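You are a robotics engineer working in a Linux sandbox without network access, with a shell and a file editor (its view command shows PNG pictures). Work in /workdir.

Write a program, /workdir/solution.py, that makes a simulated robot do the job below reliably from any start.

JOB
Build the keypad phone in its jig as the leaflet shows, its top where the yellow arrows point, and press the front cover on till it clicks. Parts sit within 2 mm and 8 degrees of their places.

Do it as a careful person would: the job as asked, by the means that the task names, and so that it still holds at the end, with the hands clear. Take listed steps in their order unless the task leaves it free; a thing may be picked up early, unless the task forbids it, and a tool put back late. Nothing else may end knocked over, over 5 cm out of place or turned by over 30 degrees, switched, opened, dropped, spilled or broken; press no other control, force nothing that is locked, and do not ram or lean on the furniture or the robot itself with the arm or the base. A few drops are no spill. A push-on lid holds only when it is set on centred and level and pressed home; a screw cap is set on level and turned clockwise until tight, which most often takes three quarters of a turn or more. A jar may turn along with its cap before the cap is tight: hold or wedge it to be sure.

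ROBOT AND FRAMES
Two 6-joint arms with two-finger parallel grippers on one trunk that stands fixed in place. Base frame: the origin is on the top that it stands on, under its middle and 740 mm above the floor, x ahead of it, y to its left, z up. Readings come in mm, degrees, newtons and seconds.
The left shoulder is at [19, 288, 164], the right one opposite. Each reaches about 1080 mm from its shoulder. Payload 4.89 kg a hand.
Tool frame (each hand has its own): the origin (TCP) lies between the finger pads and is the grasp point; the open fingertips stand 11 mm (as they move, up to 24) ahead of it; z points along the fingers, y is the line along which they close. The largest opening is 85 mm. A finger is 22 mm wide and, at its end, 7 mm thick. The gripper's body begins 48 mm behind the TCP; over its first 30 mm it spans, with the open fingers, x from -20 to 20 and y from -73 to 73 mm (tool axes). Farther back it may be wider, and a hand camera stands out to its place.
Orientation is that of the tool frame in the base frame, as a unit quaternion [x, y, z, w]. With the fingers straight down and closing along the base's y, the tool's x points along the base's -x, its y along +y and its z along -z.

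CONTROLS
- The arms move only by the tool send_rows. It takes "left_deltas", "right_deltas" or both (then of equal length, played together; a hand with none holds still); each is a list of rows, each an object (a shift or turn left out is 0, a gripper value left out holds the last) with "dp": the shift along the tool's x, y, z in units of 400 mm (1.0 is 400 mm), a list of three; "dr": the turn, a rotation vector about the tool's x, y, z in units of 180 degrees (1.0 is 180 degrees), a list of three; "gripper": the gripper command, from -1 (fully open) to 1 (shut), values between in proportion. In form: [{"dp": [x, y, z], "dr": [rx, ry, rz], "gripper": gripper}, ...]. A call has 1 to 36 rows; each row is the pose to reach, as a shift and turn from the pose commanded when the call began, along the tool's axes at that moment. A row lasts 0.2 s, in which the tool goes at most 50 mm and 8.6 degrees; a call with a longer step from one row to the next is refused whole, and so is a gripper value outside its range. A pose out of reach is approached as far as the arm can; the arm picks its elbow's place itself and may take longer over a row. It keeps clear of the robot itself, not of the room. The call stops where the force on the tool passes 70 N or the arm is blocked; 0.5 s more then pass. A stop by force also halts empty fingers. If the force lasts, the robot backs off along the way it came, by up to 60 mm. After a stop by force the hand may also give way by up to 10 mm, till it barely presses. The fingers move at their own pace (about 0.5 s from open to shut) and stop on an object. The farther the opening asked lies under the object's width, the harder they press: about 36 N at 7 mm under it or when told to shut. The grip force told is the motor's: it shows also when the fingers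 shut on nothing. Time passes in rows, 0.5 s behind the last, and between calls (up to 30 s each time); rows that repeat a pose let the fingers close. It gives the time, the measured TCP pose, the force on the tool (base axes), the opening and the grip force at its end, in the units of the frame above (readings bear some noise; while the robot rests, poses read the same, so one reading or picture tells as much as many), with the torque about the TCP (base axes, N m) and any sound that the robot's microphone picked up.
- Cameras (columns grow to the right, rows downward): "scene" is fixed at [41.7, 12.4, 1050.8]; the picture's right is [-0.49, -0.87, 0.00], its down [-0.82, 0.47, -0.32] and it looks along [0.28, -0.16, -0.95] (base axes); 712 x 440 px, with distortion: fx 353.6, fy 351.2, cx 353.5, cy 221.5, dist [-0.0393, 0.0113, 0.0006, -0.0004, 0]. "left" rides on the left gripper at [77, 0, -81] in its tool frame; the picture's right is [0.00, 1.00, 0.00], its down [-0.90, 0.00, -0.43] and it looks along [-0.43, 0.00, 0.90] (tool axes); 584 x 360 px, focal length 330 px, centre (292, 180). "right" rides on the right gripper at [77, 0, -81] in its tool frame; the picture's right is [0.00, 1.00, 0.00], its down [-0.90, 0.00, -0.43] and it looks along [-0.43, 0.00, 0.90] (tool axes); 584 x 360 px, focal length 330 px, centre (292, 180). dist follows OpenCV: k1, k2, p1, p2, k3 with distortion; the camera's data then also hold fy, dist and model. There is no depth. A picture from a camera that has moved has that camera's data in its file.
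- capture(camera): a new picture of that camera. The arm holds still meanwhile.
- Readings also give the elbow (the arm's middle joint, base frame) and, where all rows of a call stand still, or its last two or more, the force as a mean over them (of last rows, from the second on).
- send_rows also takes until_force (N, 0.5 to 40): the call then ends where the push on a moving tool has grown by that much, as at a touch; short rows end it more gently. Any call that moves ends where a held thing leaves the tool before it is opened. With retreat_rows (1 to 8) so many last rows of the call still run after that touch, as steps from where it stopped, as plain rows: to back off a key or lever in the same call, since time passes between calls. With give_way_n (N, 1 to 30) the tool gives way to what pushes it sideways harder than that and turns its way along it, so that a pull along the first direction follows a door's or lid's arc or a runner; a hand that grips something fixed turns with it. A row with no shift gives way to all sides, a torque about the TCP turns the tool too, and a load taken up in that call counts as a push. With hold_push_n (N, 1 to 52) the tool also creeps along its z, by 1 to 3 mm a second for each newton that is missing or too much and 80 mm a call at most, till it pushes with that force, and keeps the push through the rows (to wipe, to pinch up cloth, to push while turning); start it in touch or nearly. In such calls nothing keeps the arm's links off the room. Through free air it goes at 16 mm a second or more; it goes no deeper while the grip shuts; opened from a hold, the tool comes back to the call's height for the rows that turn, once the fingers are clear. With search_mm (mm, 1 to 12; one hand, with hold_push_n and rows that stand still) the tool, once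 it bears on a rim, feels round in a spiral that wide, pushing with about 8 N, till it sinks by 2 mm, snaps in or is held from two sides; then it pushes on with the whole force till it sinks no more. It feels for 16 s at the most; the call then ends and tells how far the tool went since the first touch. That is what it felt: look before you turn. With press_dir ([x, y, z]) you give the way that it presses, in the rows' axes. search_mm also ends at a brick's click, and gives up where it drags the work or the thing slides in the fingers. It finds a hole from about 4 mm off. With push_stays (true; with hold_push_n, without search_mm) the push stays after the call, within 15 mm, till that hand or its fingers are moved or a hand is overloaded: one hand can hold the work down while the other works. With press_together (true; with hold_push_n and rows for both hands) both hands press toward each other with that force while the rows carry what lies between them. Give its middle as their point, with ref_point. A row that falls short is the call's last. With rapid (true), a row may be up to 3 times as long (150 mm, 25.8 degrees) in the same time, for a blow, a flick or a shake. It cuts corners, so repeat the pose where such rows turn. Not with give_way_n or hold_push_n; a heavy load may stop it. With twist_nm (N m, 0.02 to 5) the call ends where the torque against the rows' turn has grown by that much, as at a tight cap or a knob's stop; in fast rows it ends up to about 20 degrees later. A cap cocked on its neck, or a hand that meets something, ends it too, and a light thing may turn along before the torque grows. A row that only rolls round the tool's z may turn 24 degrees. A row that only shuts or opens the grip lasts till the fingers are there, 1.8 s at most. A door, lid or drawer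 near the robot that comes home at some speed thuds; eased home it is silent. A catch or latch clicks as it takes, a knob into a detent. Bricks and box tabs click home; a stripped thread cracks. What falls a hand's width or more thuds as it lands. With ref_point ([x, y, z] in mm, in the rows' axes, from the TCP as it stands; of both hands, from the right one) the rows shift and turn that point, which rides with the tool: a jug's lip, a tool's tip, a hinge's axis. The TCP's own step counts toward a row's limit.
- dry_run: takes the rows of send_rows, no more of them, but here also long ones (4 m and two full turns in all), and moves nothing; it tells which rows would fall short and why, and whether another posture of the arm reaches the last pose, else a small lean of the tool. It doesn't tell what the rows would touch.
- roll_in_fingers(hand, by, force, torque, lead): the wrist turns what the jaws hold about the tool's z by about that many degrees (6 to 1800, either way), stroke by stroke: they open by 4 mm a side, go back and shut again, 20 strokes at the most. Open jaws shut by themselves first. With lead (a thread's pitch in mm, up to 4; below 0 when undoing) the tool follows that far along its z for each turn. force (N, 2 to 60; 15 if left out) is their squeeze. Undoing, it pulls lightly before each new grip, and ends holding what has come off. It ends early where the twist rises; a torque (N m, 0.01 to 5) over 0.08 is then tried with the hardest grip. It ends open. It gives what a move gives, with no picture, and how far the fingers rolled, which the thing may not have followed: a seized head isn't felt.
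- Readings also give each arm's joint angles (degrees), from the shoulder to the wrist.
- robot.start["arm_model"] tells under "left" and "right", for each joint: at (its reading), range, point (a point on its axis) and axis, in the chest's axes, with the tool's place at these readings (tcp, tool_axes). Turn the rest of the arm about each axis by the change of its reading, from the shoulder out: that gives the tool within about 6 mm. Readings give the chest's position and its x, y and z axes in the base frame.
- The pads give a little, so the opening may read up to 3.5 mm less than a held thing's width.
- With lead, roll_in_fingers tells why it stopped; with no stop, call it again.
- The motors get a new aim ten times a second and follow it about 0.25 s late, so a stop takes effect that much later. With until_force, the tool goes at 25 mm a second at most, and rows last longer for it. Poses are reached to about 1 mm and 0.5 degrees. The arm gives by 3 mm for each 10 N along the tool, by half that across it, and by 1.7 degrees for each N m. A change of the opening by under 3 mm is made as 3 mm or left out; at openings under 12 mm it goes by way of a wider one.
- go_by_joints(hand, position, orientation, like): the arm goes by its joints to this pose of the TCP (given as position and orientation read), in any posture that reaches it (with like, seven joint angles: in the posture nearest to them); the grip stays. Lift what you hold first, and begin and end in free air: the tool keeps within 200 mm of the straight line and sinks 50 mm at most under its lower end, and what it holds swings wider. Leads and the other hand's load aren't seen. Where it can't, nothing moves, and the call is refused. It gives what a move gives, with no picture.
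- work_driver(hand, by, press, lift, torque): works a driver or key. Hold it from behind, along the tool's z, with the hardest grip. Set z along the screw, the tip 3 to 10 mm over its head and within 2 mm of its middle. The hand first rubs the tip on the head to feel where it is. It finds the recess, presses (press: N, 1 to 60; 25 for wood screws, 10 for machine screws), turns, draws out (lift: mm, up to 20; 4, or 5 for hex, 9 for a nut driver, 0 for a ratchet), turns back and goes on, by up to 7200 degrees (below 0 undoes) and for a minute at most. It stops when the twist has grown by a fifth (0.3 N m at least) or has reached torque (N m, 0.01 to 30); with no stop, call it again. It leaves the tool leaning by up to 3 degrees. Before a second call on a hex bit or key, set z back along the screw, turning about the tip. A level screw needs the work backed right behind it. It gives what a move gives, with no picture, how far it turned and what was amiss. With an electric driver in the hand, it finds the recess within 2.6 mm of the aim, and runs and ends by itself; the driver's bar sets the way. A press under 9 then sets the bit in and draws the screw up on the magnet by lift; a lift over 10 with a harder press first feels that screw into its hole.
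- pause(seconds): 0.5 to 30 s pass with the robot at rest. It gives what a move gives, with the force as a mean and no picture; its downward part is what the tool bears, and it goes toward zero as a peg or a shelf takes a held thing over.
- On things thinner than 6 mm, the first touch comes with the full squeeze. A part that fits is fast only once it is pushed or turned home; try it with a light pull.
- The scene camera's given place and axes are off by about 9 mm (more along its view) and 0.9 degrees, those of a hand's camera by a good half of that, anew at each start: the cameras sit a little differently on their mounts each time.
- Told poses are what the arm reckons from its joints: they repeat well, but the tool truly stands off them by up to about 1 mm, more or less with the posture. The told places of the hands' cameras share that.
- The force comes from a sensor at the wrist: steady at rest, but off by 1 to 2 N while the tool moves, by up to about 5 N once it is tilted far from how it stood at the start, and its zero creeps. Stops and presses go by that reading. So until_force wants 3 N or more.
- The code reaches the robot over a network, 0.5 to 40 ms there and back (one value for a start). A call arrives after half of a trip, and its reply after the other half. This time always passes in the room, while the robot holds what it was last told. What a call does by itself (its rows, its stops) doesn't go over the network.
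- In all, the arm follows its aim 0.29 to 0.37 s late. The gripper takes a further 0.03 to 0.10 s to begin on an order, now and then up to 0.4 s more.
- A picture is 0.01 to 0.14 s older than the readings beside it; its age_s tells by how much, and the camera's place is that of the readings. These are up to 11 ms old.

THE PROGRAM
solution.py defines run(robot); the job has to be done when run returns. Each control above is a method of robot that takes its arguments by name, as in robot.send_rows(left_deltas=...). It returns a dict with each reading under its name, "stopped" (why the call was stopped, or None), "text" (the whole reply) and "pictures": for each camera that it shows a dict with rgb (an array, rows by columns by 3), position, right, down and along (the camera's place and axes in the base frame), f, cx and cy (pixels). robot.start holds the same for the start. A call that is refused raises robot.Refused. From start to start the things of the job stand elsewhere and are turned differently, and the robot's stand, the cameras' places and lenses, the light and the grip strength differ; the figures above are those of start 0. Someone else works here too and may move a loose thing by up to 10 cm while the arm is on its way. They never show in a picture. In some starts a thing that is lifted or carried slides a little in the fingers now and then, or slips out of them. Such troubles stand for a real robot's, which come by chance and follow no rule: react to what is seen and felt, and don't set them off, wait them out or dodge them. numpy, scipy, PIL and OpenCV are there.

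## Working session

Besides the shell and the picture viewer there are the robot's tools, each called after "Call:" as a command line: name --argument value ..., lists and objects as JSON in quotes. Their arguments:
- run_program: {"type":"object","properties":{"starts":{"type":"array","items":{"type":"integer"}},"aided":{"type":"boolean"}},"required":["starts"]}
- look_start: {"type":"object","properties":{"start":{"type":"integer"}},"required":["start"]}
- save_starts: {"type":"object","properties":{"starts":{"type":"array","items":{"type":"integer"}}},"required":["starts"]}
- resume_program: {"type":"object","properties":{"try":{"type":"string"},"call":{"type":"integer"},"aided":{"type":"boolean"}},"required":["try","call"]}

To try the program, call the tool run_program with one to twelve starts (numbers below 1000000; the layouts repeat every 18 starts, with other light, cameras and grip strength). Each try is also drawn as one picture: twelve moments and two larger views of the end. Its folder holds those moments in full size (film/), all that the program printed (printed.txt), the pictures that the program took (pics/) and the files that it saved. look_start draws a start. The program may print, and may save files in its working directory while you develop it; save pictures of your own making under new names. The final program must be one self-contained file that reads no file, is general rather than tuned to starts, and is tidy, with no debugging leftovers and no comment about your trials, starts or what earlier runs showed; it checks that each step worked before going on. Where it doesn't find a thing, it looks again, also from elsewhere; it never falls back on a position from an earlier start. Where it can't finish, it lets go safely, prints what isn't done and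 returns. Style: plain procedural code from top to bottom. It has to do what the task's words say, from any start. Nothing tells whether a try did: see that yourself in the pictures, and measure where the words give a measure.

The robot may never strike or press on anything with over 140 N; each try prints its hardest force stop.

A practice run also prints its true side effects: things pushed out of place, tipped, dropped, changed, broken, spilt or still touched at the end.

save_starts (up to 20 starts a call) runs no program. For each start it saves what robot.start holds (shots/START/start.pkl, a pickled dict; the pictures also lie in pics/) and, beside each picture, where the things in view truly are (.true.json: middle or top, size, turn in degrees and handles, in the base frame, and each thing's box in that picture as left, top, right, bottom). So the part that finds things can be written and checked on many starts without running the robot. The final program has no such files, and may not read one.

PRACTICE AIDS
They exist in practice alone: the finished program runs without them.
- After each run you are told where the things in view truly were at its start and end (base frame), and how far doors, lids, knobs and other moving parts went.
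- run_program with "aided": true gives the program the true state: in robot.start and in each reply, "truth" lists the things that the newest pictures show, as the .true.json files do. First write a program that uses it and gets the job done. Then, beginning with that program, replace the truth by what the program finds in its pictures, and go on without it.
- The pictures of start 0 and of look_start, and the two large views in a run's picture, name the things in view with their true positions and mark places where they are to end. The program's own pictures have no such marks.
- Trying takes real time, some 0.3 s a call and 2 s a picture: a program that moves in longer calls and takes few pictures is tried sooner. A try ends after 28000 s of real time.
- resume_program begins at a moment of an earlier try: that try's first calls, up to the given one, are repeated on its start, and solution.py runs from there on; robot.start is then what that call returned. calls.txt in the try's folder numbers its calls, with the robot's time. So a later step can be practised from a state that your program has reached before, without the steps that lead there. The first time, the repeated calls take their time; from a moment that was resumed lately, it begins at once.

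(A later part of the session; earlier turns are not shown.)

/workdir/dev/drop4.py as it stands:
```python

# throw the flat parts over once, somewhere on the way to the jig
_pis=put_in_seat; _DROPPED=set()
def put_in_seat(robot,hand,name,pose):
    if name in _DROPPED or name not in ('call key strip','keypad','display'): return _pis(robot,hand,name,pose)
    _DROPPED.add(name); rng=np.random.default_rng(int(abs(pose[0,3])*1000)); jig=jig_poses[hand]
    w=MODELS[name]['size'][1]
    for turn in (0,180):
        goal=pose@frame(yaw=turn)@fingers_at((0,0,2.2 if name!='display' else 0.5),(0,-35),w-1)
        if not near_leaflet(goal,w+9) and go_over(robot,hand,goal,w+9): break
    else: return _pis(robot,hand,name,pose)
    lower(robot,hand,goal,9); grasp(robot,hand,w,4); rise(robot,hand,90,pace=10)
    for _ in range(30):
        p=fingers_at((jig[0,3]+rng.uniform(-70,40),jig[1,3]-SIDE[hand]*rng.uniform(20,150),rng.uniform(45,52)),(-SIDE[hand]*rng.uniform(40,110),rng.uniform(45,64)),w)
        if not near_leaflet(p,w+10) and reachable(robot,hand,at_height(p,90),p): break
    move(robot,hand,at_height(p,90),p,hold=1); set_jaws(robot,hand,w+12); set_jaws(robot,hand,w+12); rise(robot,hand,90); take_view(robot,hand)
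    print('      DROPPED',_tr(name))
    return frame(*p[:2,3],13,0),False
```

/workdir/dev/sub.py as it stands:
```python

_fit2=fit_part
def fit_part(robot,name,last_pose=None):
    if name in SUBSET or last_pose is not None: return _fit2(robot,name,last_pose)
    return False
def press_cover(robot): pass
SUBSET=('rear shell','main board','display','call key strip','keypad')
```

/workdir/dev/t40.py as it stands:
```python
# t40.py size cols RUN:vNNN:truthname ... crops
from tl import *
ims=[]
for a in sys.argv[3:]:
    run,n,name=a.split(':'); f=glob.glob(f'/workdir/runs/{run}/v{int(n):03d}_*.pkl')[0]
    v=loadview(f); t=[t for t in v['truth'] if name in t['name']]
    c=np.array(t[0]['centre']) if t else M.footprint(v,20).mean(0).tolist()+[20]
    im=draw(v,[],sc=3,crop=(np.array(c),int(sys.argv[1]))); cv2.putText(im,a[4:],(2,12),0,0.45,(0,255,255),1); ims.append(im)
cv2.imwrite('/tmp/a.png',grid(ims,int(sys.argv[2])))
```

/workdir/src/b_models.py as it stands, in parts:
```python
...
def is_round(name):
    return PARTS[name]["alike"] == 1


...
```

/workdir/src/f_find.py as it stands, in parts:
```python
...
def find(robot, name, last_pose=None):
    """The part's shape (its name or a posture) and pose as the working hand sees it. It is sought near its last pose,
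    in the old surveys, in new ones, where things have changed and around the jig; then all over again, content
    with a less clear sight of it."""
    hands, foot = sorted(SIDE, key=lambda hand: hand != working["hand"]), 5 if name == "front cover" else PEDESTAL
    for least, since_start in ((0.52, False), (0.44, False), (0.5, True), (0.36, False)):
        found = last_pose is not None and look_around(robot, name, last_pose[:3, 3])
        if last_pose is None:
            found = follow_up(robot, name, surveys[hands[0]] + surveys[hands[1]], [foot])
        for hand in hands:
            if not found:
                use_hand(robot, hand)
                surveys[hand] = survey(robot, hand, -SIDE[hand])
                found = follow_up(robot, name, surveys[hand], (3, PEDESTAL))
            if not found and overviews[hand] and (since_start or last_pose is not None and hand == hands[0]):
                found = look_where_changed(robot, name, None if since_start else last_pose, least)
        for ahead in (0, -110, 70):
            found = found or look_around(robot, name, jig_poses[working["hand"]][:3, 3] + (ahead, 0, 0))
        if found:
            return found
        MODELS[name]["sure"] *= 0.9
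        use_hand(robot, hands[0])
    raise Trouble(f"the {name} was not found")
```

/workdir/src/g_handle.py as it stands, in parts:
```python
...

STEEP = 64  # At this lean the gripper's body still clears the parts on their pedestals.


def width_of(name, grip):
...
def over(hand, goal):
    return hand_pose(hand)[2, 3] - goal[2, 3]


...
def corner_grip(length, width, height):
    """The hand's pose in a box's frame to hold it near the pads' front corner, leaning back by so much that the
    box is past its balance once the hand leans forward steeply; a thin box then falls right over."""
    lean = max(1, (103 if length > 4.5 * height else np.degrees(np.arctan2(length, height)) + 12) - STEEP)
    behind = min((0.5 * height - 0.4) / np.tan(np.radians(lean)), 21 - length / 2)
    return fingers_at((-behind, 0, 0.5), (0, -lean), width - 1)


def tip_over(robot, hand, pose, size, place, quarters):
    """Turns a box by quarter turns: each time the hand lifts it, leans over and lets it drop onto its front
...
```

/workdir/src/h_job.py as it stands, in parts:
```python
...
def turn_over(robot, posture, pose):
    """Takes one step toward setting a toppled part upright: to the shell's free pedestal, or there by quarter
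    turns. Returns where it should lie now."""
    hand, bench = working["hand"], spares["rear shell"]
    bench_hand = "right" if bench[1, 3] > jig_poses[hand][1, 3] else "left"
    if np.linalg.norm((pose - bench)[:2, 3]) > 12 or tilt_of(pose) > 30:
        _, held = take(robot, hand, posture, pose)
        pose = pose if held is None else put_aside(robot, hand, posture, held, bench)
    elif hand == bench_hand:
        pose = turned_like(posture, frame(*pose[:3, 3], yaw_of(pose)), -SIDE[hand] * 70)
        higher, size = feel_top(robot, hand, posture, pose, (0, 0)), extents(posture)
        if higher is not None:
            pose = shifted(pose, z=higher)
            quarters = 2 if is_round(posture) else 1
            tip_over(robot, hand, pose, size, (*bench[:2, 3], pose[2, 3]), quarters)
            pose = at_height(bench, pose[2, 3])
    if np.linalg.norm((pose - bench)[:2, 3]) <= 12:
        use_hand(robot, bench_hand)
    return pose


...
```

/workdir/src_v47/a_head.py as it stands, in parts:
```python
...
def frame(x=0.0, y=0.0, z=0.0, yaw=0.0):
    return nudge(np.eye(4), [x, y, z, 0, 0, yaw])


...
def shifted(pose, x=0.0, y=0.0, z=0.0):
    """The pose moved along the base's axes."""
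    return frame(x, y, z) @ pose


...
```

Call:
run_program --starts '[91,86,72,75,76,79,81,83]' --aided true

```text
start 91: the program ran to its end; ended at 3897 s after 2506 calls; force stops 0; side effects: none; picture: runs/064_start91/film.png
truly, at the start (base frame, mm): flat battery middle [151.0, 199.0, 16.0], turned -60.0 degrees; round loudspeaker middle [195.0, 253.0, 16.0], turned -60.0 degrees; main board middle [222.0, 136.0, 14.0], turned -60.0 degrees; number keypad middle [312.0, -272.0, 16.0], turned -99.0 degrees; front cover middle [286.0, -187.0, 10.0], turned -99.0 degrees; leaflet middle [548.0, 18.0, 133.0], turned -91.0 degrees; parts board middle [295.0, -251.0, 7.0], turned -99.0 degrees; parts board middle [238.0, 158.0, 7.0], turned -61.0 degrees
truly, at the end (base frame, mm): rear shell middle [322.0, -50.0, 28.0], turned -90.0 degrees; flat battery middle [151.0, 199.0, 16.0], turned -60.0 degrees; round loudspeaker middle [195.0, 253.0, 16.0], turned -60.0 degrees; square camera middle [217.0, 214.0, 16.0], turned -61.0 degrees; torch lamp middle [321.0, 153.0, 16.0], turned -60.0 degrees; headphone socket middle [297.0, 196.0, 16.0], turned -60.0 degrees; main board middle [322.0, -50.0, 31.0], turned -91.0 degrees; display middle [346.0, -50.0, 32.0], turned -91.0 degrees; call key strip middle [257.0, 55.0, 16.0], turned 160.0 degrees; number keypad middle [312.0, -272.0, 16.0], turned -99.0 degrees; front cover middle [332.0, -190.0, 10.0], turned -99.0 degrees; parts board middle [238.0, 158.0, 7.0], turned -60.0 degrees; leaflet middle [548.0, 18.0, 133.0], turned -91.0 degrees; parts board middle [295.0, -251.0, 7.0], turned -99.0 degrees
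Not finished: the call key strip could not be seated. Still to be fitted: ['battery', 'loudspeaker', 'camera', 'torch', 'headphone socket', 'charging socket', 'motor', 'earpiece', 'call key strip', 'keypad', 'front cover']

start 86: the program ran to its end; ended at 1180 s after 926 calls; force stops 0; side effects: none; picture: runs/064_start86/film.png
truly, at the start (base frame, mm): rear shell middle [189.0, 68.0, 19.0], turned -104.0 degrees; flat battery middle [202.0, 241.0, 16.0], turned -104.0 degrees; round loudspeaker middle [271.0, 249.0, 16.0], turned -104.0 degrees; square camera middle [260.0, 205.0, 16.0], turned -104.0 degrees; torch lamp middle [292.0, 88.0, 16.0], turned -104.0 degrees; headphone socket middle [305.0, 137.0, 16.0], turned -104.0 degrees; main board middle [209.0, 146.0, 14.0], turned -104.0 degrees; display middle [221.0, -379.0, 15.0], turned -71.0 degrees; earpiece middle [312.0, -413.0, 15.0], turned -71.0 degrees; call key strip middle [241.0, -437.0, 16.0], turned -71.0 degrees; number keypad middle [292.0, -354.0, 16.0], turned -71.0 degrees; front cover middle [227.0, -292.0, 10.0], turned -71.0 degrees; leaflet middle [603.0, -146.0, 133.0], turned -84.0 degrees; parts board middle [267.0, -344.0, 7.0], turned -71.0 degrees
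truly, at the end (base frame, mm): rear shell middle [322.0, -100.0, 28.0], turned -90.0 degrees; torch lamp middle [292.0, 88.0, 16.0], turned -104.0 degrees; headphone socket middle [305.0, 137.0, 16.0], turned -104.0 degrees; main board middle [323.0, -99.0, 31.0], turned -90.0 degrees; display middle [346.0, -99.0, 32.0], turned -90.0 degrees; earpiece middle [312.0, -411.0, 15.0], turned -72.0 degrees; call key strip middle [312.0, -99.0, 34.0], turned -90.0 degrees; number keypad middle [284.0, -99.0, 34.0], turned -90.0 degrees; front cover middle [230.0, -289.0, 10.0], turned -72.0 degrees; parts board middle [268.0, -342.0, 7.0], turned -72.0 degrees; leaflet middle [603.0, -146.0, 133.0], turned -84.0 degrees; parts board middle [235.0, 149.0, 7.0], turned -104.0 degrees
The phone is built and its cover has clicked home.

start 72: the program ran to its end; ended at 4013 s after 2494 calls; force stops 0; side effects: none; picture: runs/064_start72/film.png
truly, at the start (base frame, mm): rear shell middle [263.0, 45.0, 19.0], turned -83.0 degrees; flat battery middle [213.0, 211.0, 16.0], turned -83.0 degrees; round loudspeaker middle [274.0, 243.0, 16.0], turned -83.0 degrees; square camera middle [280.0, 199.0, 16.0], turned -83.0 degrees; torch lamp middle [352.0, 102.0, 16.0], turned -83.0 degrees; headphone socket middle [346.0, 151.0, 16.0], turned -83.0 degrees; charging socket middle [340.0, 201.0, 16.0], turned -83.0 degrees; vibration motor middle [334.0, 251.0, 16.0], turned -83.0 degrees; main board middle [254.0, 125.0, 14.0], turned -83.0 degrees; display middle [245.0, -350.0, 15.0], turned -94.0 degrees; earpiece middle [316.0, -416.0, 15.0], turned -94.0 degrees; call key strip middle [241.0, -411.0, 16.0], turned -94.0 degrees; number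 keypad middle [320.0, -355.0, 16.0], turned -94.0 degrees; front cover middle [285.0, -272.0, 10.0], turned -94.0 degrees; leaflet middle [590.0, -148.0, 133.0], turned -89.0 degrees; parts board middle [301.0, -335.0, 7.0], turned -94.0 degrees
truly, at the end (base frame, mm): rear shell middle [322.0, -100.0, 28.0], turned -90.0 degrees; flat battery middle [213.0, 211.0, 16.0], turned -83.0 degrees; round loudspeaker middle [275.0, 243.0, 16.0], turned -83.0 degrees; square camera middle [280.0, 199.0, 16.0], turned -83.0 degrees; main board middle [322.0, -100.0, 31.0], turned -90.0 degrees; display middle [345.0, -100.0, 32.0], turned -90.0 degrees; call key strip middle [259.0, 35.0, 16.0], turned -20.0 degrees; number keypad middle [320.0, -355.0, 16.0], turned -94.0 degrees; front cover middle [286.0, -271.0, 10.0], turned -94.0 degrees; parts board middle [277.0, 138.0, 7.0], turned -83.0 degrees; leaflet middle [590.0, -148.0, 133.0], turned -89.0 degrees; parts board middle [301.0, -335.0, 7.0], turned -94.0 degrees
Not finished: the call key strip could not be seated. Still to be fitted: ['battery', 'loudspeaker', 'camera', 'torch', 'headphone socket', 'charging socket', 'motor', 'earpiece', 'call key strip', 'keypad', 'front cover']

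start 75: the program ran to its end; ended at 3404 s after 2128 calls; force stops 0; side effects: none; picture: runs/064_start75/film.png
truly, at the start (base frame, mm): rear shell middle [210.0, 144.0, 19.0], turned -98.0 degrees; flat battery middle [203.0, 317.0, 16.0], turned -98.0 degrees; round loudspeaker middle [270.0, 333.0, 16.0], turned -98.0 degrees; main board middle [221.0, 224.0, 14.0], turned -98.0 degrees; display middle [185.0, -203.0, 15.0], turned -97.0 degrees; call key strip middle [177.0, -265.0, 16.0], turned -97.0 degrees; number keypad middle [259.0, -212.0, 16.0], turned -97.0 degrees; front cover middle [295.0, -112.0, 10.0], turned 79.0 degrees; leaflet middle [585.0, -29.0, 133.0], turned -99.0 degrees; parts board middle [241.0, -192.0, 7.0], turned -97.0 degrees
truly, at the end (base frame, mm): rear shell middle [322.0, 0.0, 28.0], turned -90.0 degrees; flat battery middle [203.0, 317.0, 16.0], turned -98.0 degrees; round loudspeaker middle [271.0, 333.0, 16.0], turned -98.0 degrees; square camera middle [265.0, 289.0, 16.0], turned -98.0 degrees; main board middle [323.0, 1.0, 31.0], turned -90.0 degrees; call key strip middle [206.0, 133.0, 16.0], turned -21.0 degrees; number keypad middle [259.0, -212.0, 16.0], turned -97.0 degrees; front cover middle [295.0, -113.0, 10.0], turned 79.0 degrees; parts board middle [247.0, 230.0, 7.0], turned -98.0 degrees; parts board middle [241.0, -192.0, 7.0], turned -97.0 degrees; leaflet middle [585.0, -29.0, 133.0], turned -99.0 degrees
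Not finished: the call key strip could not be seated. Still to be fitted: ['battery', 'loudspeaker', 'camera', 'torch', 'headphone socket', 'charging socket', 'motor', 'earpiece', 'call key strip', 'keypad', 'front cover']

start 76: the program ran to its end; ended at 1261 s after 961 calls; force stops 0; side effects: none; picture: runs/064_start76/film.png
truly, at the start (base frame, mm): rear shell middle [221.0, 86.0, 19.0], turned -78.0 degrees; flat battery middle [157.0, 246.0, 16.0], turned -78.0 degrees; round loudspeaker middle [216.0, 284.0, 16.0], turned -78.0 degrees; square camera middle [225.0, 240.0, 16.0], turned -78.0 degrees; torch lamp middle [305.0, 149.0, 16.0], turned -78.0 degrees; headphone socket middle [295.0, 198.0, 16.0], turned -78.0 degrees; charging socket middle [285.0, 247.0, 16.0], turned -78.0 degrees; vibration motor middle [275.0, 296.0, 16.0], turned -78.0 degrees; main board middle [205.0, 164.0, 14.0], turned -78.0 degrees; display middle [194.0, -264.0, 15.0], turned -111.0 degrees; earpiece middle [242.0, -349.0, 15.0], turned -111.0 degrees; call key strip middle [172.0, -322.0, 16.0], turned -111.0 degrees; number keypad middle [264.0, -290.0, 16.0], turned -111.0 degrees; front cover middle [282.0, -194.0, 10.0], turned -75.0 degrees; leaflet middle [543.0, -141.0, 133.0], turned -93.0 degrees; parts board middle [252.0, -267.0, 7.0], turned -111.0 degrees
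truly, at the end (base frame, mm): rear shell middle [272.0, -50.0, 28.0], turned -90.0 degrees; torch lamp middle [305.0, 149.0, 16.0], turned -78.0 degrees; headphone socket middle [295.0, 198.0, 16.0], turned -78.0 degrees; main board middle [272.0, -50.0, 30.0], turned -90.0 degrees; display middle [296.0, -50.0, 32.0], turned -90.0 degrees; earpiece middle [242.0, -348.0, 15.0], turned -110.0 degrees; call key strip middle [262.0, -49.0, 33.0], turned -90.0 degrees; number keypad middle [234.0, -49.0, 33.0], turned -90.0 degrees; front cover middle [282.0, -194.0, 10.0], turned -75.0 degrees; parts board middle [252.0, -267.0, 7.0], turned -110.0 degrees; parts board middle [227.0, 179.0, 7.0], turned -78.0 degrees; leaflet middle [543.0, -141.0, 133.0], turned -93.0 degrees
The phone is built and its cover has clicked home.

start 79: the program ran to its end; ended at 1029 s after 772 calls; force stops 0; side effects: none; picture: runs/064_start79/film.png
truly, at the start (base frame, mm): rear shell middle [256.0, 100.0, 19.0], turned -65.0 degrees; flat battery middle [156.0, 241.0, 16.0], turned -65.0 degrees; round loudspeaker middle [204.0, 291.0, 16.0], turned -65.0 degrees; main board middle [222.0, 172.0, 14.0], turned -65.0 degrees; display middle [190.0, -284.0, 15.0], turned -98.0 degrees; call key strip middle [182.0, -346.0, 16.0], turned -98.0 degrees; number keypad middle [265.0, -294.0, 16.0], turned -98.0 degrees; front cover middle [282.0, -187.0, 10.0], turned 100.0 degrees; leaflet middle [510.0, -180.0, 133.0], turned -93.0 degrees
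truly, at the end (base frame, mm): rear shell middle [272.0, -50.0, 28.0], turned -90.0 degrees; main board middle [273.0, -50.0, 31.0], turned -90.0 degrees; display middle [296.0, -50.0, 32.0], turned -90.0 degrees; call key strip middle [262.0, -50.0, 34.0], turned -89.0 degrees; number keypad middle [234.0, -50.0, 34.0], turned -90.0 degrees; front cover middle [282.0, -188.0, 10.0], turned 100.0 degrees; parts board middle [247.0, -274.0, 7.0], turned -98.0 degrees; leaflet middle [510.0, -180.0, 133.0], turned -93.0 degrees; parts board middle [240.0, 192.0, 7.0], turned -65.0 degrees
The phone is built and its cover has clicked home.

start 81: the program ran to its end; ended at 4087 s after 2535 calls; force stops 0; side effects: none; picture: runs/064_start81/film.png
truly, at the start (base frame, mm): rear shell middle [95.0, 121.0, 19.0], turned -87.0 degrees; flat battery middle [56.0, 290.0, 16.0], turned -87.0 degrees; main board middle [91.0, 201.0, 14.0], turned -87.0 degrees; display middle [141.0, -218.0, 15.0], turned -87.0 degrees; call key strip middle [145.0, -279.0, 16.0], turned -87.0 degrees; number keypad middle [216.0, -213.0, 16.0], turned -87.0 degrees; front cover middle [171.0, -136.0, 10.0], turned -87.0 degrees; leaflet middle [479.0, 104.0, 133.0], turned -84.0 degrees
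truly, at the end (base frame, mm): rear shell middle [222.0, 0.0, 28.0], turned -90.0 degrees; flat battery middle [56.0, 290.0, 16.0], turned -87.0 degrees; square camera middle [122.0, 273.0, 16.0], turned -87.0 degrees; main board middle [223.0, 0.0, 31.0], turned -90.0 degrees; call key strip middle [91.0, 111.0, 16.0], turned -20.0 degrees; number keypad middle [216.0, -213.0, 16.0], turned -87.0 degrees; front cover middle [171.0, -136.0, 10.0], turned -87.0 degrees; parts board middle [115.0, 213.0, 7.0], turned -87.0 degrees; parts board middle [195.0, -196.0, 7.0], turned -87.0 degrees; leaflet middle [479.0, 104.0, 133.0], turned -84.0 degrees
Not finished: the call key strip could not be seated. Still to be fitted: ['battery', 'loudspeaker', 'camera', 'torch', 'headphone socket', 'charging socket', 'motor', 'earpiece', 'call key strip', 'keypad', 'front cover']

start 83: the program ran to its end; ended at 3444 s after 2171 calls; force stops 0; side effects: none; picture: runs/064_start83/film.png
truly, at the start (base frame, mm): rear shell middle [262.0, 169.0, 19.0], turned -87.0 degrees; flat battery middle [222.0, 337.0, 16.0], turned -87.0 degrees; round loudspeaker middle [286.0, 366.0, 16.0], turned -87.0 degrees; square camera middle [288.0, 321.0, 16.0], turned -87.0 degrees; torch lamp middle [354.0, 219.0, 16.0], turned -87.0 degrees; headphone socket middle [351.0, 269.0, 16.0], turned -87.0 degrees; charging socket middle [349.0, 319.0, 16.0], turned -87.0 degrees; vibration motor middle [346.0, 369.0, 16.0], turned -87.0 degrees; main board middle [257.0, 249.0, 14.0], turned -87.0 degrees; display middle [275.0, -267.0, 15.0], turned -88.0 degrees; earpiece middle [352.0, -327.0, 15.0], turned -88.0 degrees; call key strip middle [277.0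, -329.0, 16.0], turned -88.0 degrees; number keypad middle [350.0, -265.0, 16.0], turned -88.0 degrees; front cover middle [377.0, -167.0, 10.0], turned 118.0 degrees; leaflet middle [592.0, -65.0, 133.0], turned -80.0 degrees; parts board middle [329.0, -247.0, 7.0], turned -88.0 degrees
truly, at the end (base frame, mm): rear shell middle [322.0, 0.0, 28.0], turned -90.0 degrees; flat battery middle [222.0, 337.0, 16.0], turned -87.0 degrees; round loudspeaker middle [286.0, 366.0, 16.0], turned -87.0 degrees; square camera middle [288.0, 321.0, 16.0], turned -87.0 degrees; charging socket middle [348.0, 319.0, 16.0], turned -87.0 degrees; vibration motor middle [345.0, 369.0, 16.0], turned -87.0 degrees; main board middle [322.0, 0.0, 31.0], turned -90.0 degrees; display middle [345.0, 0.0, 32.0], turned -89.0 degrees; earpiece middle [352.0, -327.0, 15.0], turned -88.0 degrees; call key strip middle [259.0, 170.0, 16.0], turned -22.0 degrees; number keypad middle [350.0, -265.0, 16.0], turned -88.0 degrees; front cover middle [377.0, -167.0, 10.0], turned 118.0 degrees; parts board middle [281.0, 261.0, 7.0], turned -87.0 degrees; leaflet middle [592.0, -65.0, 133.0], turned -80.0 degrees; parts board middle [329.0, -247.0, 7.0], turned -88.0 degrees
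Not finished: the call key strip could not be seated. Still to be fitted: ['battery', 'loudspeaker', 'camera', 'torch', 'headphone socket', 'charging socket', 'motor', 'earpiece', 'call key strip', 'keypad', 'front cover']
```

```bash
cd /workdir; python3 dev/st.py 'runs/064*' | cut -c1-1100; grep DROPPED runs/064*/log.txt | cut -c1-150
```

```text
064_start72 FAIL Not finished: the call key strip could not be seated. Still to be f | display: dropt90 u1 around survey u1 CHG u4 T0.88b T0.33b T0.51b T0.42f G NOPICK u1 T0.26f around survey u1 CHG u4 T0.92b T0.35f T0.32b T0.32s G aside u1 T0.85b TIP G | call key strip: dropt177 u2 around survey CHG u4 T0.68b T0.58b T0.24f T0.28b G NOPICK u1 T0.70b G aside u1 T0.71b TIP u1 T0.64b TIP u1 T0.64b TIP u1 T0.64b TIP u1 T0.64b G aside u1 T0.73b TIP u1 T0.64b TIP u1 T0.66b TIP u1 T0.65b TIP u1 T0.66b TIP u1 T0.64b TIP u1 T0.64b TIP u1 T0.64b TIP u1 T0.65b TIP u1 T0.65b TIP u1 T0.66b TIP u1 T0.64b TIP u1 T0.64b TIP u1 T0.65b TIP u1 T0.64b TIP u1 T0.66b TIP u1 T0.64b TIP u1 T0.65b TIP u1 T0.65b TIP u1 T0.63b G aside u1 T0.74b TIP u1 T0.64b TIP u1 T0.65b G aside u1 T0.71b TIP u1 T0.66b TIP u1 T0.66b TIP u1 T0.63b TIP u1 T0.64b G aside u1 T0.72b TIP u1 T0.65b TIP u1 T0.65b G aside u1 T0.72b TIP u1 T0.65b
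064_start75 FAIL Not finished: the call key strip could not be seated. Still to be f | display: dropt5 G | call key strip: dropt138 u4 around survey CHG u4 T0.67b T0.34s T0.45b T0.32f G aside u1 T0.70b TIP u1 T0.63b TIP u1 T0.66b TIP u1 T0.63b TIP u1 T0.63b TIP u1 T0.64b G aside u1 T0.72b TIP u1 T0.63b G aside u1 T0.71b TIP u1 T0.64b TIP u1 T0.62b G aside u1 T0.74b TIP u1 T0.63b G aside u1 T0.72b TIP u1 T0.63b TIP u1 T0.64b TIP u1 T0.64b TIP u1 T0.64b TIP u1 T0.66b TIP u1 T0.64b G aside u1 T0.70b TIP u1 T0.64b TIP u1 T0.63b G aside u1 T0.72b TIP u1 T0.62b G aside u1 T0.72b TIP u1 T0.63b TIP u1 T0.61b G aside u1 T0.72b TIP u1 T0.63b TIP u1 T0.62b G aside u1 T0.69b TIP u1 T0.64b TIP u1 T0.63b TIP u1 T0.63b G aside u1 T0.72b TIP u1 T0.63b G aside u1 T0.72b TIP u1 T0.61b
064_start76 OK | display: dropt167 u2 around survey CHG u4 T0.87b T0.42f T0.42b T0.36s G aside u1 T0.83b TIP G | call key strip: G aside G | keypad: dropt140 u1 around survey CHG u4 T0.62b T0.37b T0.22b T0.35f G aside u1 T0.72b TIP G
064_start79 OK | display: dropt0 u1 around G | call key strip: dropt42 G NOPICK G aside G | keypad: dropt156 u1 around survey CHG u4 T0.68b T0.35s T0.27b T0.36s G aside u1 T0.69b TIP G
064_start81 FAIL Not finished: the call key strip could not be seated. Still to be f | display: dropt90 u1 around survey CHG u4 T0.88b T0.36s T0.30f T0.34b G aside u1 T0.84b TIP u1 T0.30b around survey CHG u4 T0.75b T0.32f T0.30b T0.32b G aside u1 T0.88b TIP G | call key strip: dropt129 u2 around survey CHG u4 T0.69f T0.34f T0.44b T0.46f G aside u1 T0.72b TIP u1 T0.66b G aside u1 T0.72b TIP u1 T0.67b TIP u1 T0.66b TIP u1 T0.69b TIP u1 T0.66b TIP u1 T0.67b TIP u1 T0.66b TIP u1 T0.67b TIP u1 T0.67b TIP u1 T0.67b TIP u1 T0.68b TIP u1 T0.67b TIP u1 T0.67b TIP u1 T0.66b TIP u1 T0.68b TIP u1 T0.67b TIP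 u1 T0.67b TIP u1 T0.67b TIP u1 T0.68b TIP u1 T0.67b TIP u1 T0.67b TIP u1 T0.68b TIP u1 T0.66b TIP u1 T0.68b TIP u1 T0.66b TIP u1 T0.68b TIP u1 T0.66b TIP u1 T0.67b TIP u1 T0.67b TIP u1 T0.66b TIP u1 T0.67b TIP u1 T0.67b TIP u1 T0.67b TIP u1 T0.66b TIP u1 T0.66b TIP u1 T0.67b TIP u1 T0.67b
064_start83 FAIL Not finished: the call key strip could not be seated. Still to be f | display: DROP dropt0 u1 around survey G | call key strip: dropt160 u3 around survey CHG u4 T0.75b T0.34b T0.31b T0.19b G aside u1 T0.74b TIP u1 T0.65b TIP u1 T0.62b TIP u1 T0.65b TIP u1 T0.65b TIP u1 T0.62b TIP u1 T0.63b TIP u1 T0.63b G aside u1 T0.70b TIP u1 T0.62b G aside u1 T0.69b TIP u1 T0.64b TIP u1 T0.62b TIP u1 T0.62b TIP u1 T0.64b TIP u1 T0.65b TIP u1 T0.62b TIP u1 T0.62b TIP u1 T0.64b TIP u1 T0.63b TIP u1 T0.63b TIP u1 T0.62b G aside u1 T0.71b TIP u1 T0.64b TIP u1 T0.64b G aside u1 T0.72b TIP u1 T0.62b TIP u1 T0.63b TIP u1 T0.63b TIP u1 T0.64b TIP u1 T0.66b TIP u1 T0.64b TIP u1 T0.63b TIP u1 T0.63b G aside u1 T0.71b TIP u1 T0.63b TIP u1 T0.63b TIP u1 T0.65b G aside u1 T0.70b
064_start86 OK | display: dropt11 u1 around G aside G | call key strip: dropt0 G DROP G DROP G NOPICK G DROP NOPICK G45) aside G | keypad: dropt171 u1 around survey CHG u4 T0.75b T0.31s T0.25f T0.27b G aside u1 T0.70b TIP G
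064_start91 FAIL Not finished: the call key strip could not be seated. Still to be f | display: dropt165 u1 around survey CHG u4 T0.74b T0.32s T0.35s T0.31s G aside u1 T0.79b TIP G | call key strip: drop u1 around survey CHG u4 T0.50b T0.37f T0.19b T0.32f survey u3 around u1 around u1 around around survey CHG u4 T0.53f T0.37f T0.50b T0.51f G aside u1 T0.71b TIP u1 T0.60b G aside u1 T0.72b TIP u1 T0.62b TIP u1 T0.62b G aside u1 T0.72b TIP u1 T0.64b TIP u1 T0.61b TIP u1 T0.62b G aside u1 T0.71b TIP u1 T0.62b TIP u1 T0.61b TIP u1 T0.62b TIP u1 T0.63b TIP u1 T0.62b TIP u1 T0.63b TIP u1 T0.63b TIP u1 T0.62b TIP u1 T0.62b TIP u1 T0.62b G aside u1 T0.71b TIP u1 T0.62b TIP u1 T0.62b G aside u1 T0.71b TIP u1 T0.62b TIP u1 T0.63b TIP u1 T0.64b TIP u1 T0.63b TIP u1 T0.62b G aside u1 T0.70b TIP u1 T0.62b TIP u1 T0.64b TIP u1 T0.63b TIP u1 T0.61b TIP u1 T0.62b TIP u1 T0.61b G aside u1 T0.72b TIP u1 T0.64b TIP u1 T0.60b
runs/064_start72/log.txt:      DROPPED  TRUE [277.0, -114.0, 54.0] 104 t90 z[31.0, 77.0]
runs/064_start72/log.txt:      DROPPED  TRUE [349.0, -234.0, 9.0] 18 t177 z[5.0, 13.0]
runs/064_start75/log.txt:      DROPPED  TRUE [330.0, -64.0, 9.0] -98 t5 z[5.0, 13.0]
runs/064_start75/log.txt:      DROPPED  TRUE [358.0, -89.0, 5.0] 63 t138 z[-2.0, 12.0]
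runs/064_start76/log.txt:      DROPPED  TRUE [290.0, -120.0, 7.0] -89 t167 z[0.0, 14.0]
runs/064_start76/log.txt:      DROPPED  TRUE [321.0, -150.0, 14.0] 5 t140 z[-2.0, 31.0]
runs/064_start79/log.txt:      DROPPED  TRUE [120.0, -59.0, 2.0] -80 t0 z[0.0, 4.0]
runs/064_start79/log.txt:      DROPPED  TRUE [239.0, -144.0, 7.0] 113 t42 z[0.0, 14.0]
runs/064_start79/log.txt:      DROPPED  TRUE [227.0, -151.0, 11.0] -55 t156 z[-1.0, 23.0]
runs/064_start81/log.txt:      DROPPED  TRUE [172.0, -121.0, 39.0] -63 t90 z[16.0, 62.0]
runs/064_start81/log.txt:      DROPPED  TRUE [191.0, -62.0, 5.0] 89 t129 z[-2.0, 12.0]
runs/064_start83/log.txt:      DROPPED  TRUE [196.0, -129.0, 2.0] -25 t0 z[0.0, 4.0]
runs/064_start83/log.txt:      DROPPED  TRUE [353.0, -64.0, 9.0] -9 t160 z[-1.0, 19.0]
runs/064_start86/log.txt:      DROPPED  TRUE [296.0, -174.0, 7.0] 80 t11 z[0.0, 13.0]
runs/064_start86/log.txt:      DROPPED  TRUE [266.0, -207.0, 3.0] -44 t0 z[0.0, 6.0]
runs/064_start86/log.txt:      DROPPED  TRUE [351.0, -206.0, 6.0] 52 t171 z[0.0, 12.0]
runs/064_start91/log.txt:      DROPPED  TRUE [273.0, -221.0, 13.0] -93 t165 z[5.0, 22.0]
runs/064_start91/log.txt:      DROPPED 
```

```bash
cd /workdir && awk '/- call key strip/{p=1} p' runs/064_start81/log.txt | grep -v "best_fit\|examine call" | sed -n 14,52p | cut -c1-200; cd dev; n=$(grep "examine_toppled" ../runs/064_start81/log.txt | tail -1 | sed 's/.* v\([0-9]*\)\].*/\1/'); python3 t40.py 380 4 064_start81:$n:strip 064_start81:$((n+1)):strip 064_start81:$((n+2)):strip 064_start81:$((n+3)):strip
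```

```text
[913 v208] examine_toppled [210.57  58.13  24.1 ] -> (0.44, call key strip on its back, <222.47 52.69 2.58 | 88.9 t12.9>)  TRUE [191.0, -62.0, 5.0] 89 t129 z[-2.0, 12.0]
[926 v212] examine_toppled [141.57  -4.87   3.1 ] -> (0.46, call key strip on its front, <151.01 1.11 -2.28 | 65.9 t10.7>)  TRUE [191.0, -62.0, 5.0] 89 t129 z[-2.0, 12.0]
[926 v188] look_where_changed (call key strip on its front, <191.73 -65.53 -1.26 | -89.7 t11.6>)  TRUE [191.0, -62.0, 5.0] 89 t129 z[-2.0, 12.0]
[930 v216] reach_for (180, 0) 
[933 v216] feel_top call key strip on its front 1.31 F [-0.5, -0.1, 1.9] TRUE [191.0, -63.0, 5.0] 89 t129 z[-2.0, 12.0] 
[942 v216] lower err [-0.05 -0.14 -0.27] yaw -0.07 F [-0.4, -0.2, 0.8] 
[942 v216] straddle -7 over -0.3 
[944 v216] grasp True 38.0 
[944 v216] pick <6.97 0.00 -29.04 | -180.0 t0.2> opening 38.0 f 19.5 
[950 v216] set_down <96.90 114.90 53.90 | 89.4 t0.3> 
[954 v216] turn_over <97.02 121.74 13.00 | -90.6 t0.0> 
[974 v218] examine_toppled [ 97.02 121.74  19.5 ] -> (0.72, call key strip on its back, <96.44 128.77 13.54 | -92.0 t0.3>)  TRUE [97.0, 129.0, 16.0] 89 t180 z[13.0, 19.0]
[986 v222] overview 4 
[989 v226] look_at_support <0.63 0.32 29.30 | -0.1 t0.0>  TRUE [97.0, 129.0, 16.0] 89 t180 z[13.0, 19.0]
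[994 v227] feel_top call key strip on its back -0.94 F [1.2, 0.6, 1.2] TRUE [97.0, 129.0, 16.0] 89 t180 z[13.0, 19.0] 
[1007 v227] lower err [-0.    0.37 -0.3 ] yaw 0.01 F [1.8, 0.6, 0.2] 
[1009 v227] grasp True 38.0 
[1015 v227] tip_over None 
[1015 v227] turn_over <94.57 121.58 12.60 | 3.0 t0.0> 
[1035 v229] examine_toppled [ 94.57 121.58  15.75] -> (0.66, call key strip on its back, <90.65 110.24 13.35 | -109.4 t0.4>)  TRUE [91.0, 110.0, 16.0] 70 t180 z[13.0, 19.0]
[1038 v233] reach_for (180, 0) 
[1041 v233] feel_top call key strip on its back -0.46 F [1.2, 1.0, 1.3] TRUE [91.0, 110.0, 16.0] 70 t180 z[13.0, 19.0] 
[1049 v233] lower err [-0.12 -0.21  0.11] yaw 0.47 F [1.1, 0.6, 0.3] 
[1049 v233] straddle 0 over 0.1 
[1051 v233] grasp True 38.0 
[1051 v233] pick <0.23 -0.00 -23.90 | -180.0 t0.0> opening 38.0 f 20.1 
[1057 v233] set_down <92.60 121.80 48.70 | 69.6 t0.5> 
[1057 v233] turn_over <92.61 122.20 13.00 | -110.4 t0.0> 
[1075 v235] examine_toppled [ 92.61 122.2   16.15] -> (0.72, call key strip on its back, <92.60 122.18 12.91 | -110.1 t0.1>)  TRUE [93.0, 122.0, 16.0] 69 t180 z[13.0, 19.0]
[1080 v239] feel_top call key strip on its back -0.31 F [1.1, 0.5, 0.5] TRUE [93.0, 122.0, 16.0] 69 t180 z[13.0, 19.0] 
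[1088 v239] lower err [ 0.05  0.24 -0.1 ] yaw -0.12 F [0.9, 0.8, 0.9] 
[1090 v239] grasp True 38.0 
[1096 v239] tip_over None 
[1096 v239] turn_over <94.57 121.58 12.60 | 3.0 t0.0> 
[1116 v241] examine_toppled [ 94.57 121.58  15.75] -> (0.67, call key strip on its back, <89.97 111.32 13.16 | -109.6 t2.1>)  TRUE [90.0, 111.0, 16.0] 70 t180 z[13.0, 19.0]
[1121 v245] feel_top call key strip on its back -0.66 F [1.4, 1.2, 0.6] TRUE [90.0, 111.0, 16.0] 70 t180 z[13.0, 19.0] 
[1127 v245] lower err [0.32 0.73 0.3 ] yaw 0.12 F [1.8, 1.1, 0.6] 
[1129 v245] grasp True 38.0 
[1135 v245] tip_over None 
```

View /tmp/a.png

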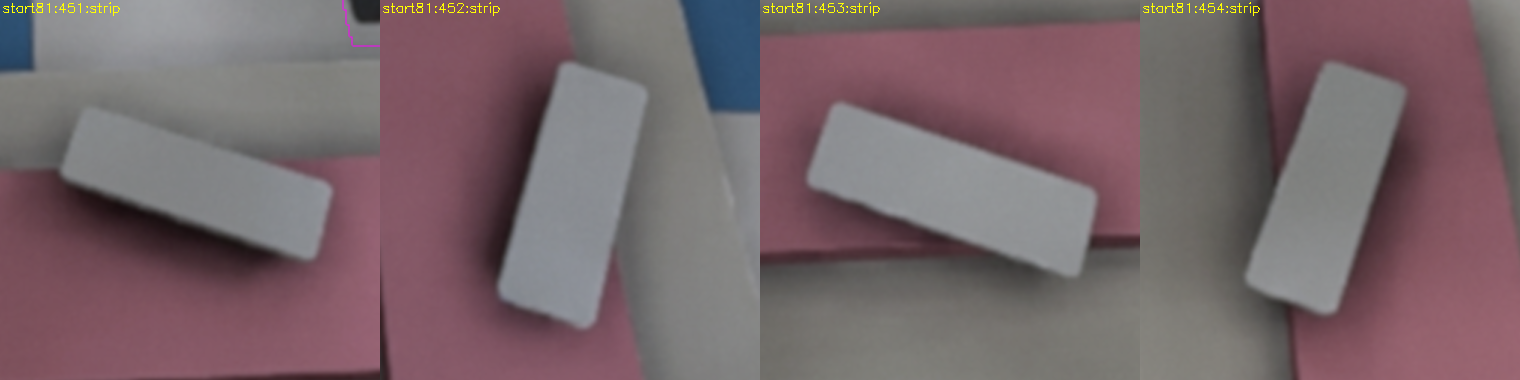

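```bash
cd /workdir && python3 - <<'E'
p='src/h_job.py'; s=open(p).read()
old='''            pose = shifted(pose, z=higher)
            quarters = 2 if is_round(posture) else 1
            tip_over(robot, hand, pose, size, (*bench[:2, 3], pose[2, 3]), quarters)
'''
new='''            pose = shifted(pose, z=higher)
            if size[0] < THIN * size[2] < size[1]:  # Only end over end does such a part fall right over.
                pose, size = pose @ frame(yaw=90), size[[1, 0, 2]]
            tip_over(robot, hand, pose, size, (*bench[:2, 3], pose[2, 3]), 2 if is_round(posture) else 1)
'''
assert old in s; s=s.replace(old,new); open(p,'w').write(s)
p='src/g_handle.py'; s=open(p).read()
s=s.replace("length > 4.5 * height","length > THIN * height")
old='''on their pedestals.
'''
new='''on their pedestals.
THIN = 4.5  # A box counts as thin if it is so many times as long as high.
'''
assert old in s; s=s.replace(old,new,1); open(p,'w').write(s)
E
sed -i "s/^SUBSET=.*/SUBSET=('rear shell','main board','call key strip')/" dev/sub.py
dev/mk.sh dev/dbg.py dev/drop4.py dev/sub.py; awk '/- call key strip/{p=1} p' runs/064_start91/log.txt | grep -v "best_fit\|examine call" | sed -n 4,40p | cut -c1-230
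```

```text
1651 solution.py
[552 v128] look_at_support <0.40 -0.35 29.30 | -0.6 t0.0> 
[556 v129] lower err [-0.08  0.2  -0.34] yaw -0.08 F [1.4, 1.1, 1.1] 
[558 v129] grasp True 34.7 
      DROPPED 
[582 v132] look_around None  TRUE [315.0, -148.0, 10.0] -77 t123 z[3.0, 18.0]
[600 v135] survey ('left', 6) 
[612 v141] overview 4 
[612 v145] changed_places [[319.0, -148.0, 6.0], [300.0, -124.0, 36.0], [171.0, -149.0, 33.0], [232.0, -299.0, 9.0]] TRUE [315.0, -148.0, 10.0] -77 t123 z[3.0, 18.0] 
[659 v154] examine_toppled [ 319.44 -147.89    6.  ] -> (0.50, call key strip on its back, <314.39 -147.42 6.88 | 104.7 t25.5>)  TRUE [315.0, -148.0, 10.0] -77 t123 z[3.0, 18.0]
[672 v158] examine_toppled [ 299.94 -123.89   36.  ] -> (0.37, call key strip on its front, <301.08 -115.45 54.38 | 153.6 t19.1>)  TRUE [315.0, -148.0, 10.0] -77 t123 z[3.0, 18.0]
[685 v162] examine_toppled [ 170.94 -149.39   33.  ] -> (0.19, call key strip on its back, <180.92 -140.13 55.22 | 0.1 t24.6>) 
[698 v166] examine_toppled [ 232.44 -299.39    9.  ] -> (0.32, call key strip on its front, <230.34 -289.41 1.82 | -8.4 t12.8>) 
[698 v141] look_where_changed None 
[721 v170] survey ('right', 6) 
[751 v176] look_around None  TRUE [315.0, -148.0, 10.0] -77 t123 z[3.0, 18.0]
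[768 v185] look_around None  TRUE [315.0, -148.0, 10.0] -77 t123 z[3.0, 18.0]
[786 v190] look_around None 
[799 v195] look_around None  TRUE [315.0, -148.0, 10.0] -77 t123 z[3.0, 18.0]
[817 v198] survey ('left', 6) 
[829 v204] overview 4 
[829 v208] changed_places [[321.0, -148.0, 3.0], [301.0, -124.0, 36.0], [246.0, -17.0, 27.0], [243.0, -68.0, 15.0]] TRUE [315.0, -148.0, 10.0] -77 t123 z[3.0, 18.0] 
[876 v217] examine_toppled [ 320.94 -147.89    3.  ] -> (0.53, call key strip on its front, <314.19 -147.42 5.50 | 107.3 t18.9>)  TRUE [315.0, -148.0, 10.0] -77 t123 z[3.0, 18.0]
[889 v221] examine_toppled [ 301.44 -123.89   36.  ] -> (0.37, call key strip on its front, <304.76 -112.96 49.29 | 29.6 t18.5>)  TRUE [315.0, -148.0, 10.0] -77 t123 z[3.0, 18.0]
[902 v225] examine_toppled [245.94 -17.39  27.  ] -> (0.50, call key strip on its back, <248.68 -14.78 15.46 | 48.5 t13.3>)  TRUE [315.0, -148.0, 10.0] -77 t123 z[3.0, 18.0]
[915 v229] examine_toppled [242.94 -68.39  15.  ] -> (0.51, call key strip on its front, <255.80 -62.93 8.29 | -179.1 t1.7>)  TRUE [315.0, -148.0, 10.0] -77 t123 z[3.0, 18.0]
[915 v204] look_where_changed (call key strip on its front, <314.19 -147.42 5.50 | 107.3 t18.9>)  TRUE [315.0, -148.0, 10.0] -77 t123 z[3.0, 18.0]
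[918 v233] reach_for (90, 0) 
[921 v233] feel_top call key strip on its front 2.16 F [-2.2, 0.5, 0.5] TRUE [316.0, -148.0, 10.0] -78 t133 z[3.0, 17.0] 
[928 v233] lower err [0.51 0.25 0.74] yaw -0.13 F [-2.3, 1.3, 5.1] 
[928 v233] straddle 0 over 0.7 
[930 v233] grasp True 7.6 
[930 v233] pick <0.74 -0.00 -29.31 | -90.0 t0.5> opening 7.6 f 30.1 
[936 v233] set_down <263.60 67.50 63.80 | -163.6 t0.2> 
[940 v233] turn_over <262.84 67.22 13.00 | 106.4 t0.0> 
[959 v235] examine_toppled [262.84  67.22  19.5 ] -> (0.71, call key strip on its back, <266.94 62.31 14.05 | 103.8 t1.3>)  TRUE [267.0, 62.0, 16.0] -76 t180 z[13.0, 19.0]
[971 v239] overview 4 
[974 v243] look_at_support <0.37 -0.24 29.30 | -0.6 t0.0>  TRUE [267.0, 62.0, 16.0] -76 t180 z[13.0, 19.0]
```

```bash
cd /workdir && sed -i 's/((0.52, False), (0.44, False), (0.5, True), (0.36, False))/((0.49, False), (0.42, False), (0.49, True), (0.35, False))/' src/f_find.py && dev/mk.sh dev/dbg.py dev/drop4.py dev/sub.py
```

```text
1651 solution.py
```

```bash
cd /workdir && ls && ls runs | tail -8 && wc -l src/*.py && cat dev/mk.sh && cat dev/sub.py && cat dev/drop4.py
```

```text
dev
pics
runs
shots
solution.py
src
src_v21
src_v23
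src_v25
src_v34
src_v37
src_v38
src_v40
src_v43
src_v44
src_v46
src_v47
start0
064_start72
064_start75
064_start76
064_start79
064_start81
064_start83
064_start86
064_start91
   54 src/a_head.py
  180 src/b_models.py
  294 src/c_see.py
  112 src/d_move.py
  118 src/e_setup.py
  241 src/f_find.py
  358 src/g_handle.py
  181 src/h_job.py
 1538 total
#!/bin/bash
# mk.sh [footer.py]: build solution.py from src (+ practice footer)
cd /workdir; cat src/[a-y]_*.py $@ > solution.py; python3 -c "import ast;ast.parse(open('solution.py').read())" && wc -l solution.py

_fit2=fit_part
def fit_part(robot,name,last_pose=None):
    if name in SUBSET or last_pose is not None: return _fit2(robot,name,last_pose)
    return False
def press_cover(robot): pass
SUBSET=('rear shell','main board','call key strip')

# throw the flat parts over once, somewhere on the way to the jig
_pis=put_in_seat; _DROPPED=set()
def put_in_seat(robot,hand,name,pose):
    if name in _DROPPED or name not in ('call key strip','keypad','display'): return _pis(robot,hand,name,pose)
    _DROPPED.add(name); rng=np.random.default_rng(int(abs(pose[0,3])*1000)); jig=jig_poses[hand]
    w=MODELS[name]['size'][1]
    for turn in (0,180):
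        goal=pose@frame(yaw=turn)@fingers_at((0,0,2.2 if name!='display' else 0.5),(0,-35),w-1)
        if not near_leaflet(goal,w+9) and go_over(robot,hand,goal,w+9): break
    else: return _pis(robot,hand,name,pose)
    lower(robot,hand,goal,9); grasp(robot,hand,w,4); rise(robot,hand,90,pace=10)
    for _ in range(30):
        p=fingers_at((jig[0,3]+rng.uniform(-70,40),jig[1,3]-SIDE[hand]*rng.uniform(20,150),rng.uniform(45,52)),(-SIDE[hand]*rng.uniform(40,110),rng.uniform(45,64)),w)
        if not near_leaflet(p,w+10) and reachable(robot,hand,at_height(p,90),p): break
    move(robot,hand,at_height(p,90),p,hold=1); set_jaws(robot,hand,w+12); set_jaws(robot,hand,w+12); rise(robot,hand,90); take_view(robot,hand)
    print('      DROPPED',_tr(name))
    return frame(*p[:2,3],13,0),False
```

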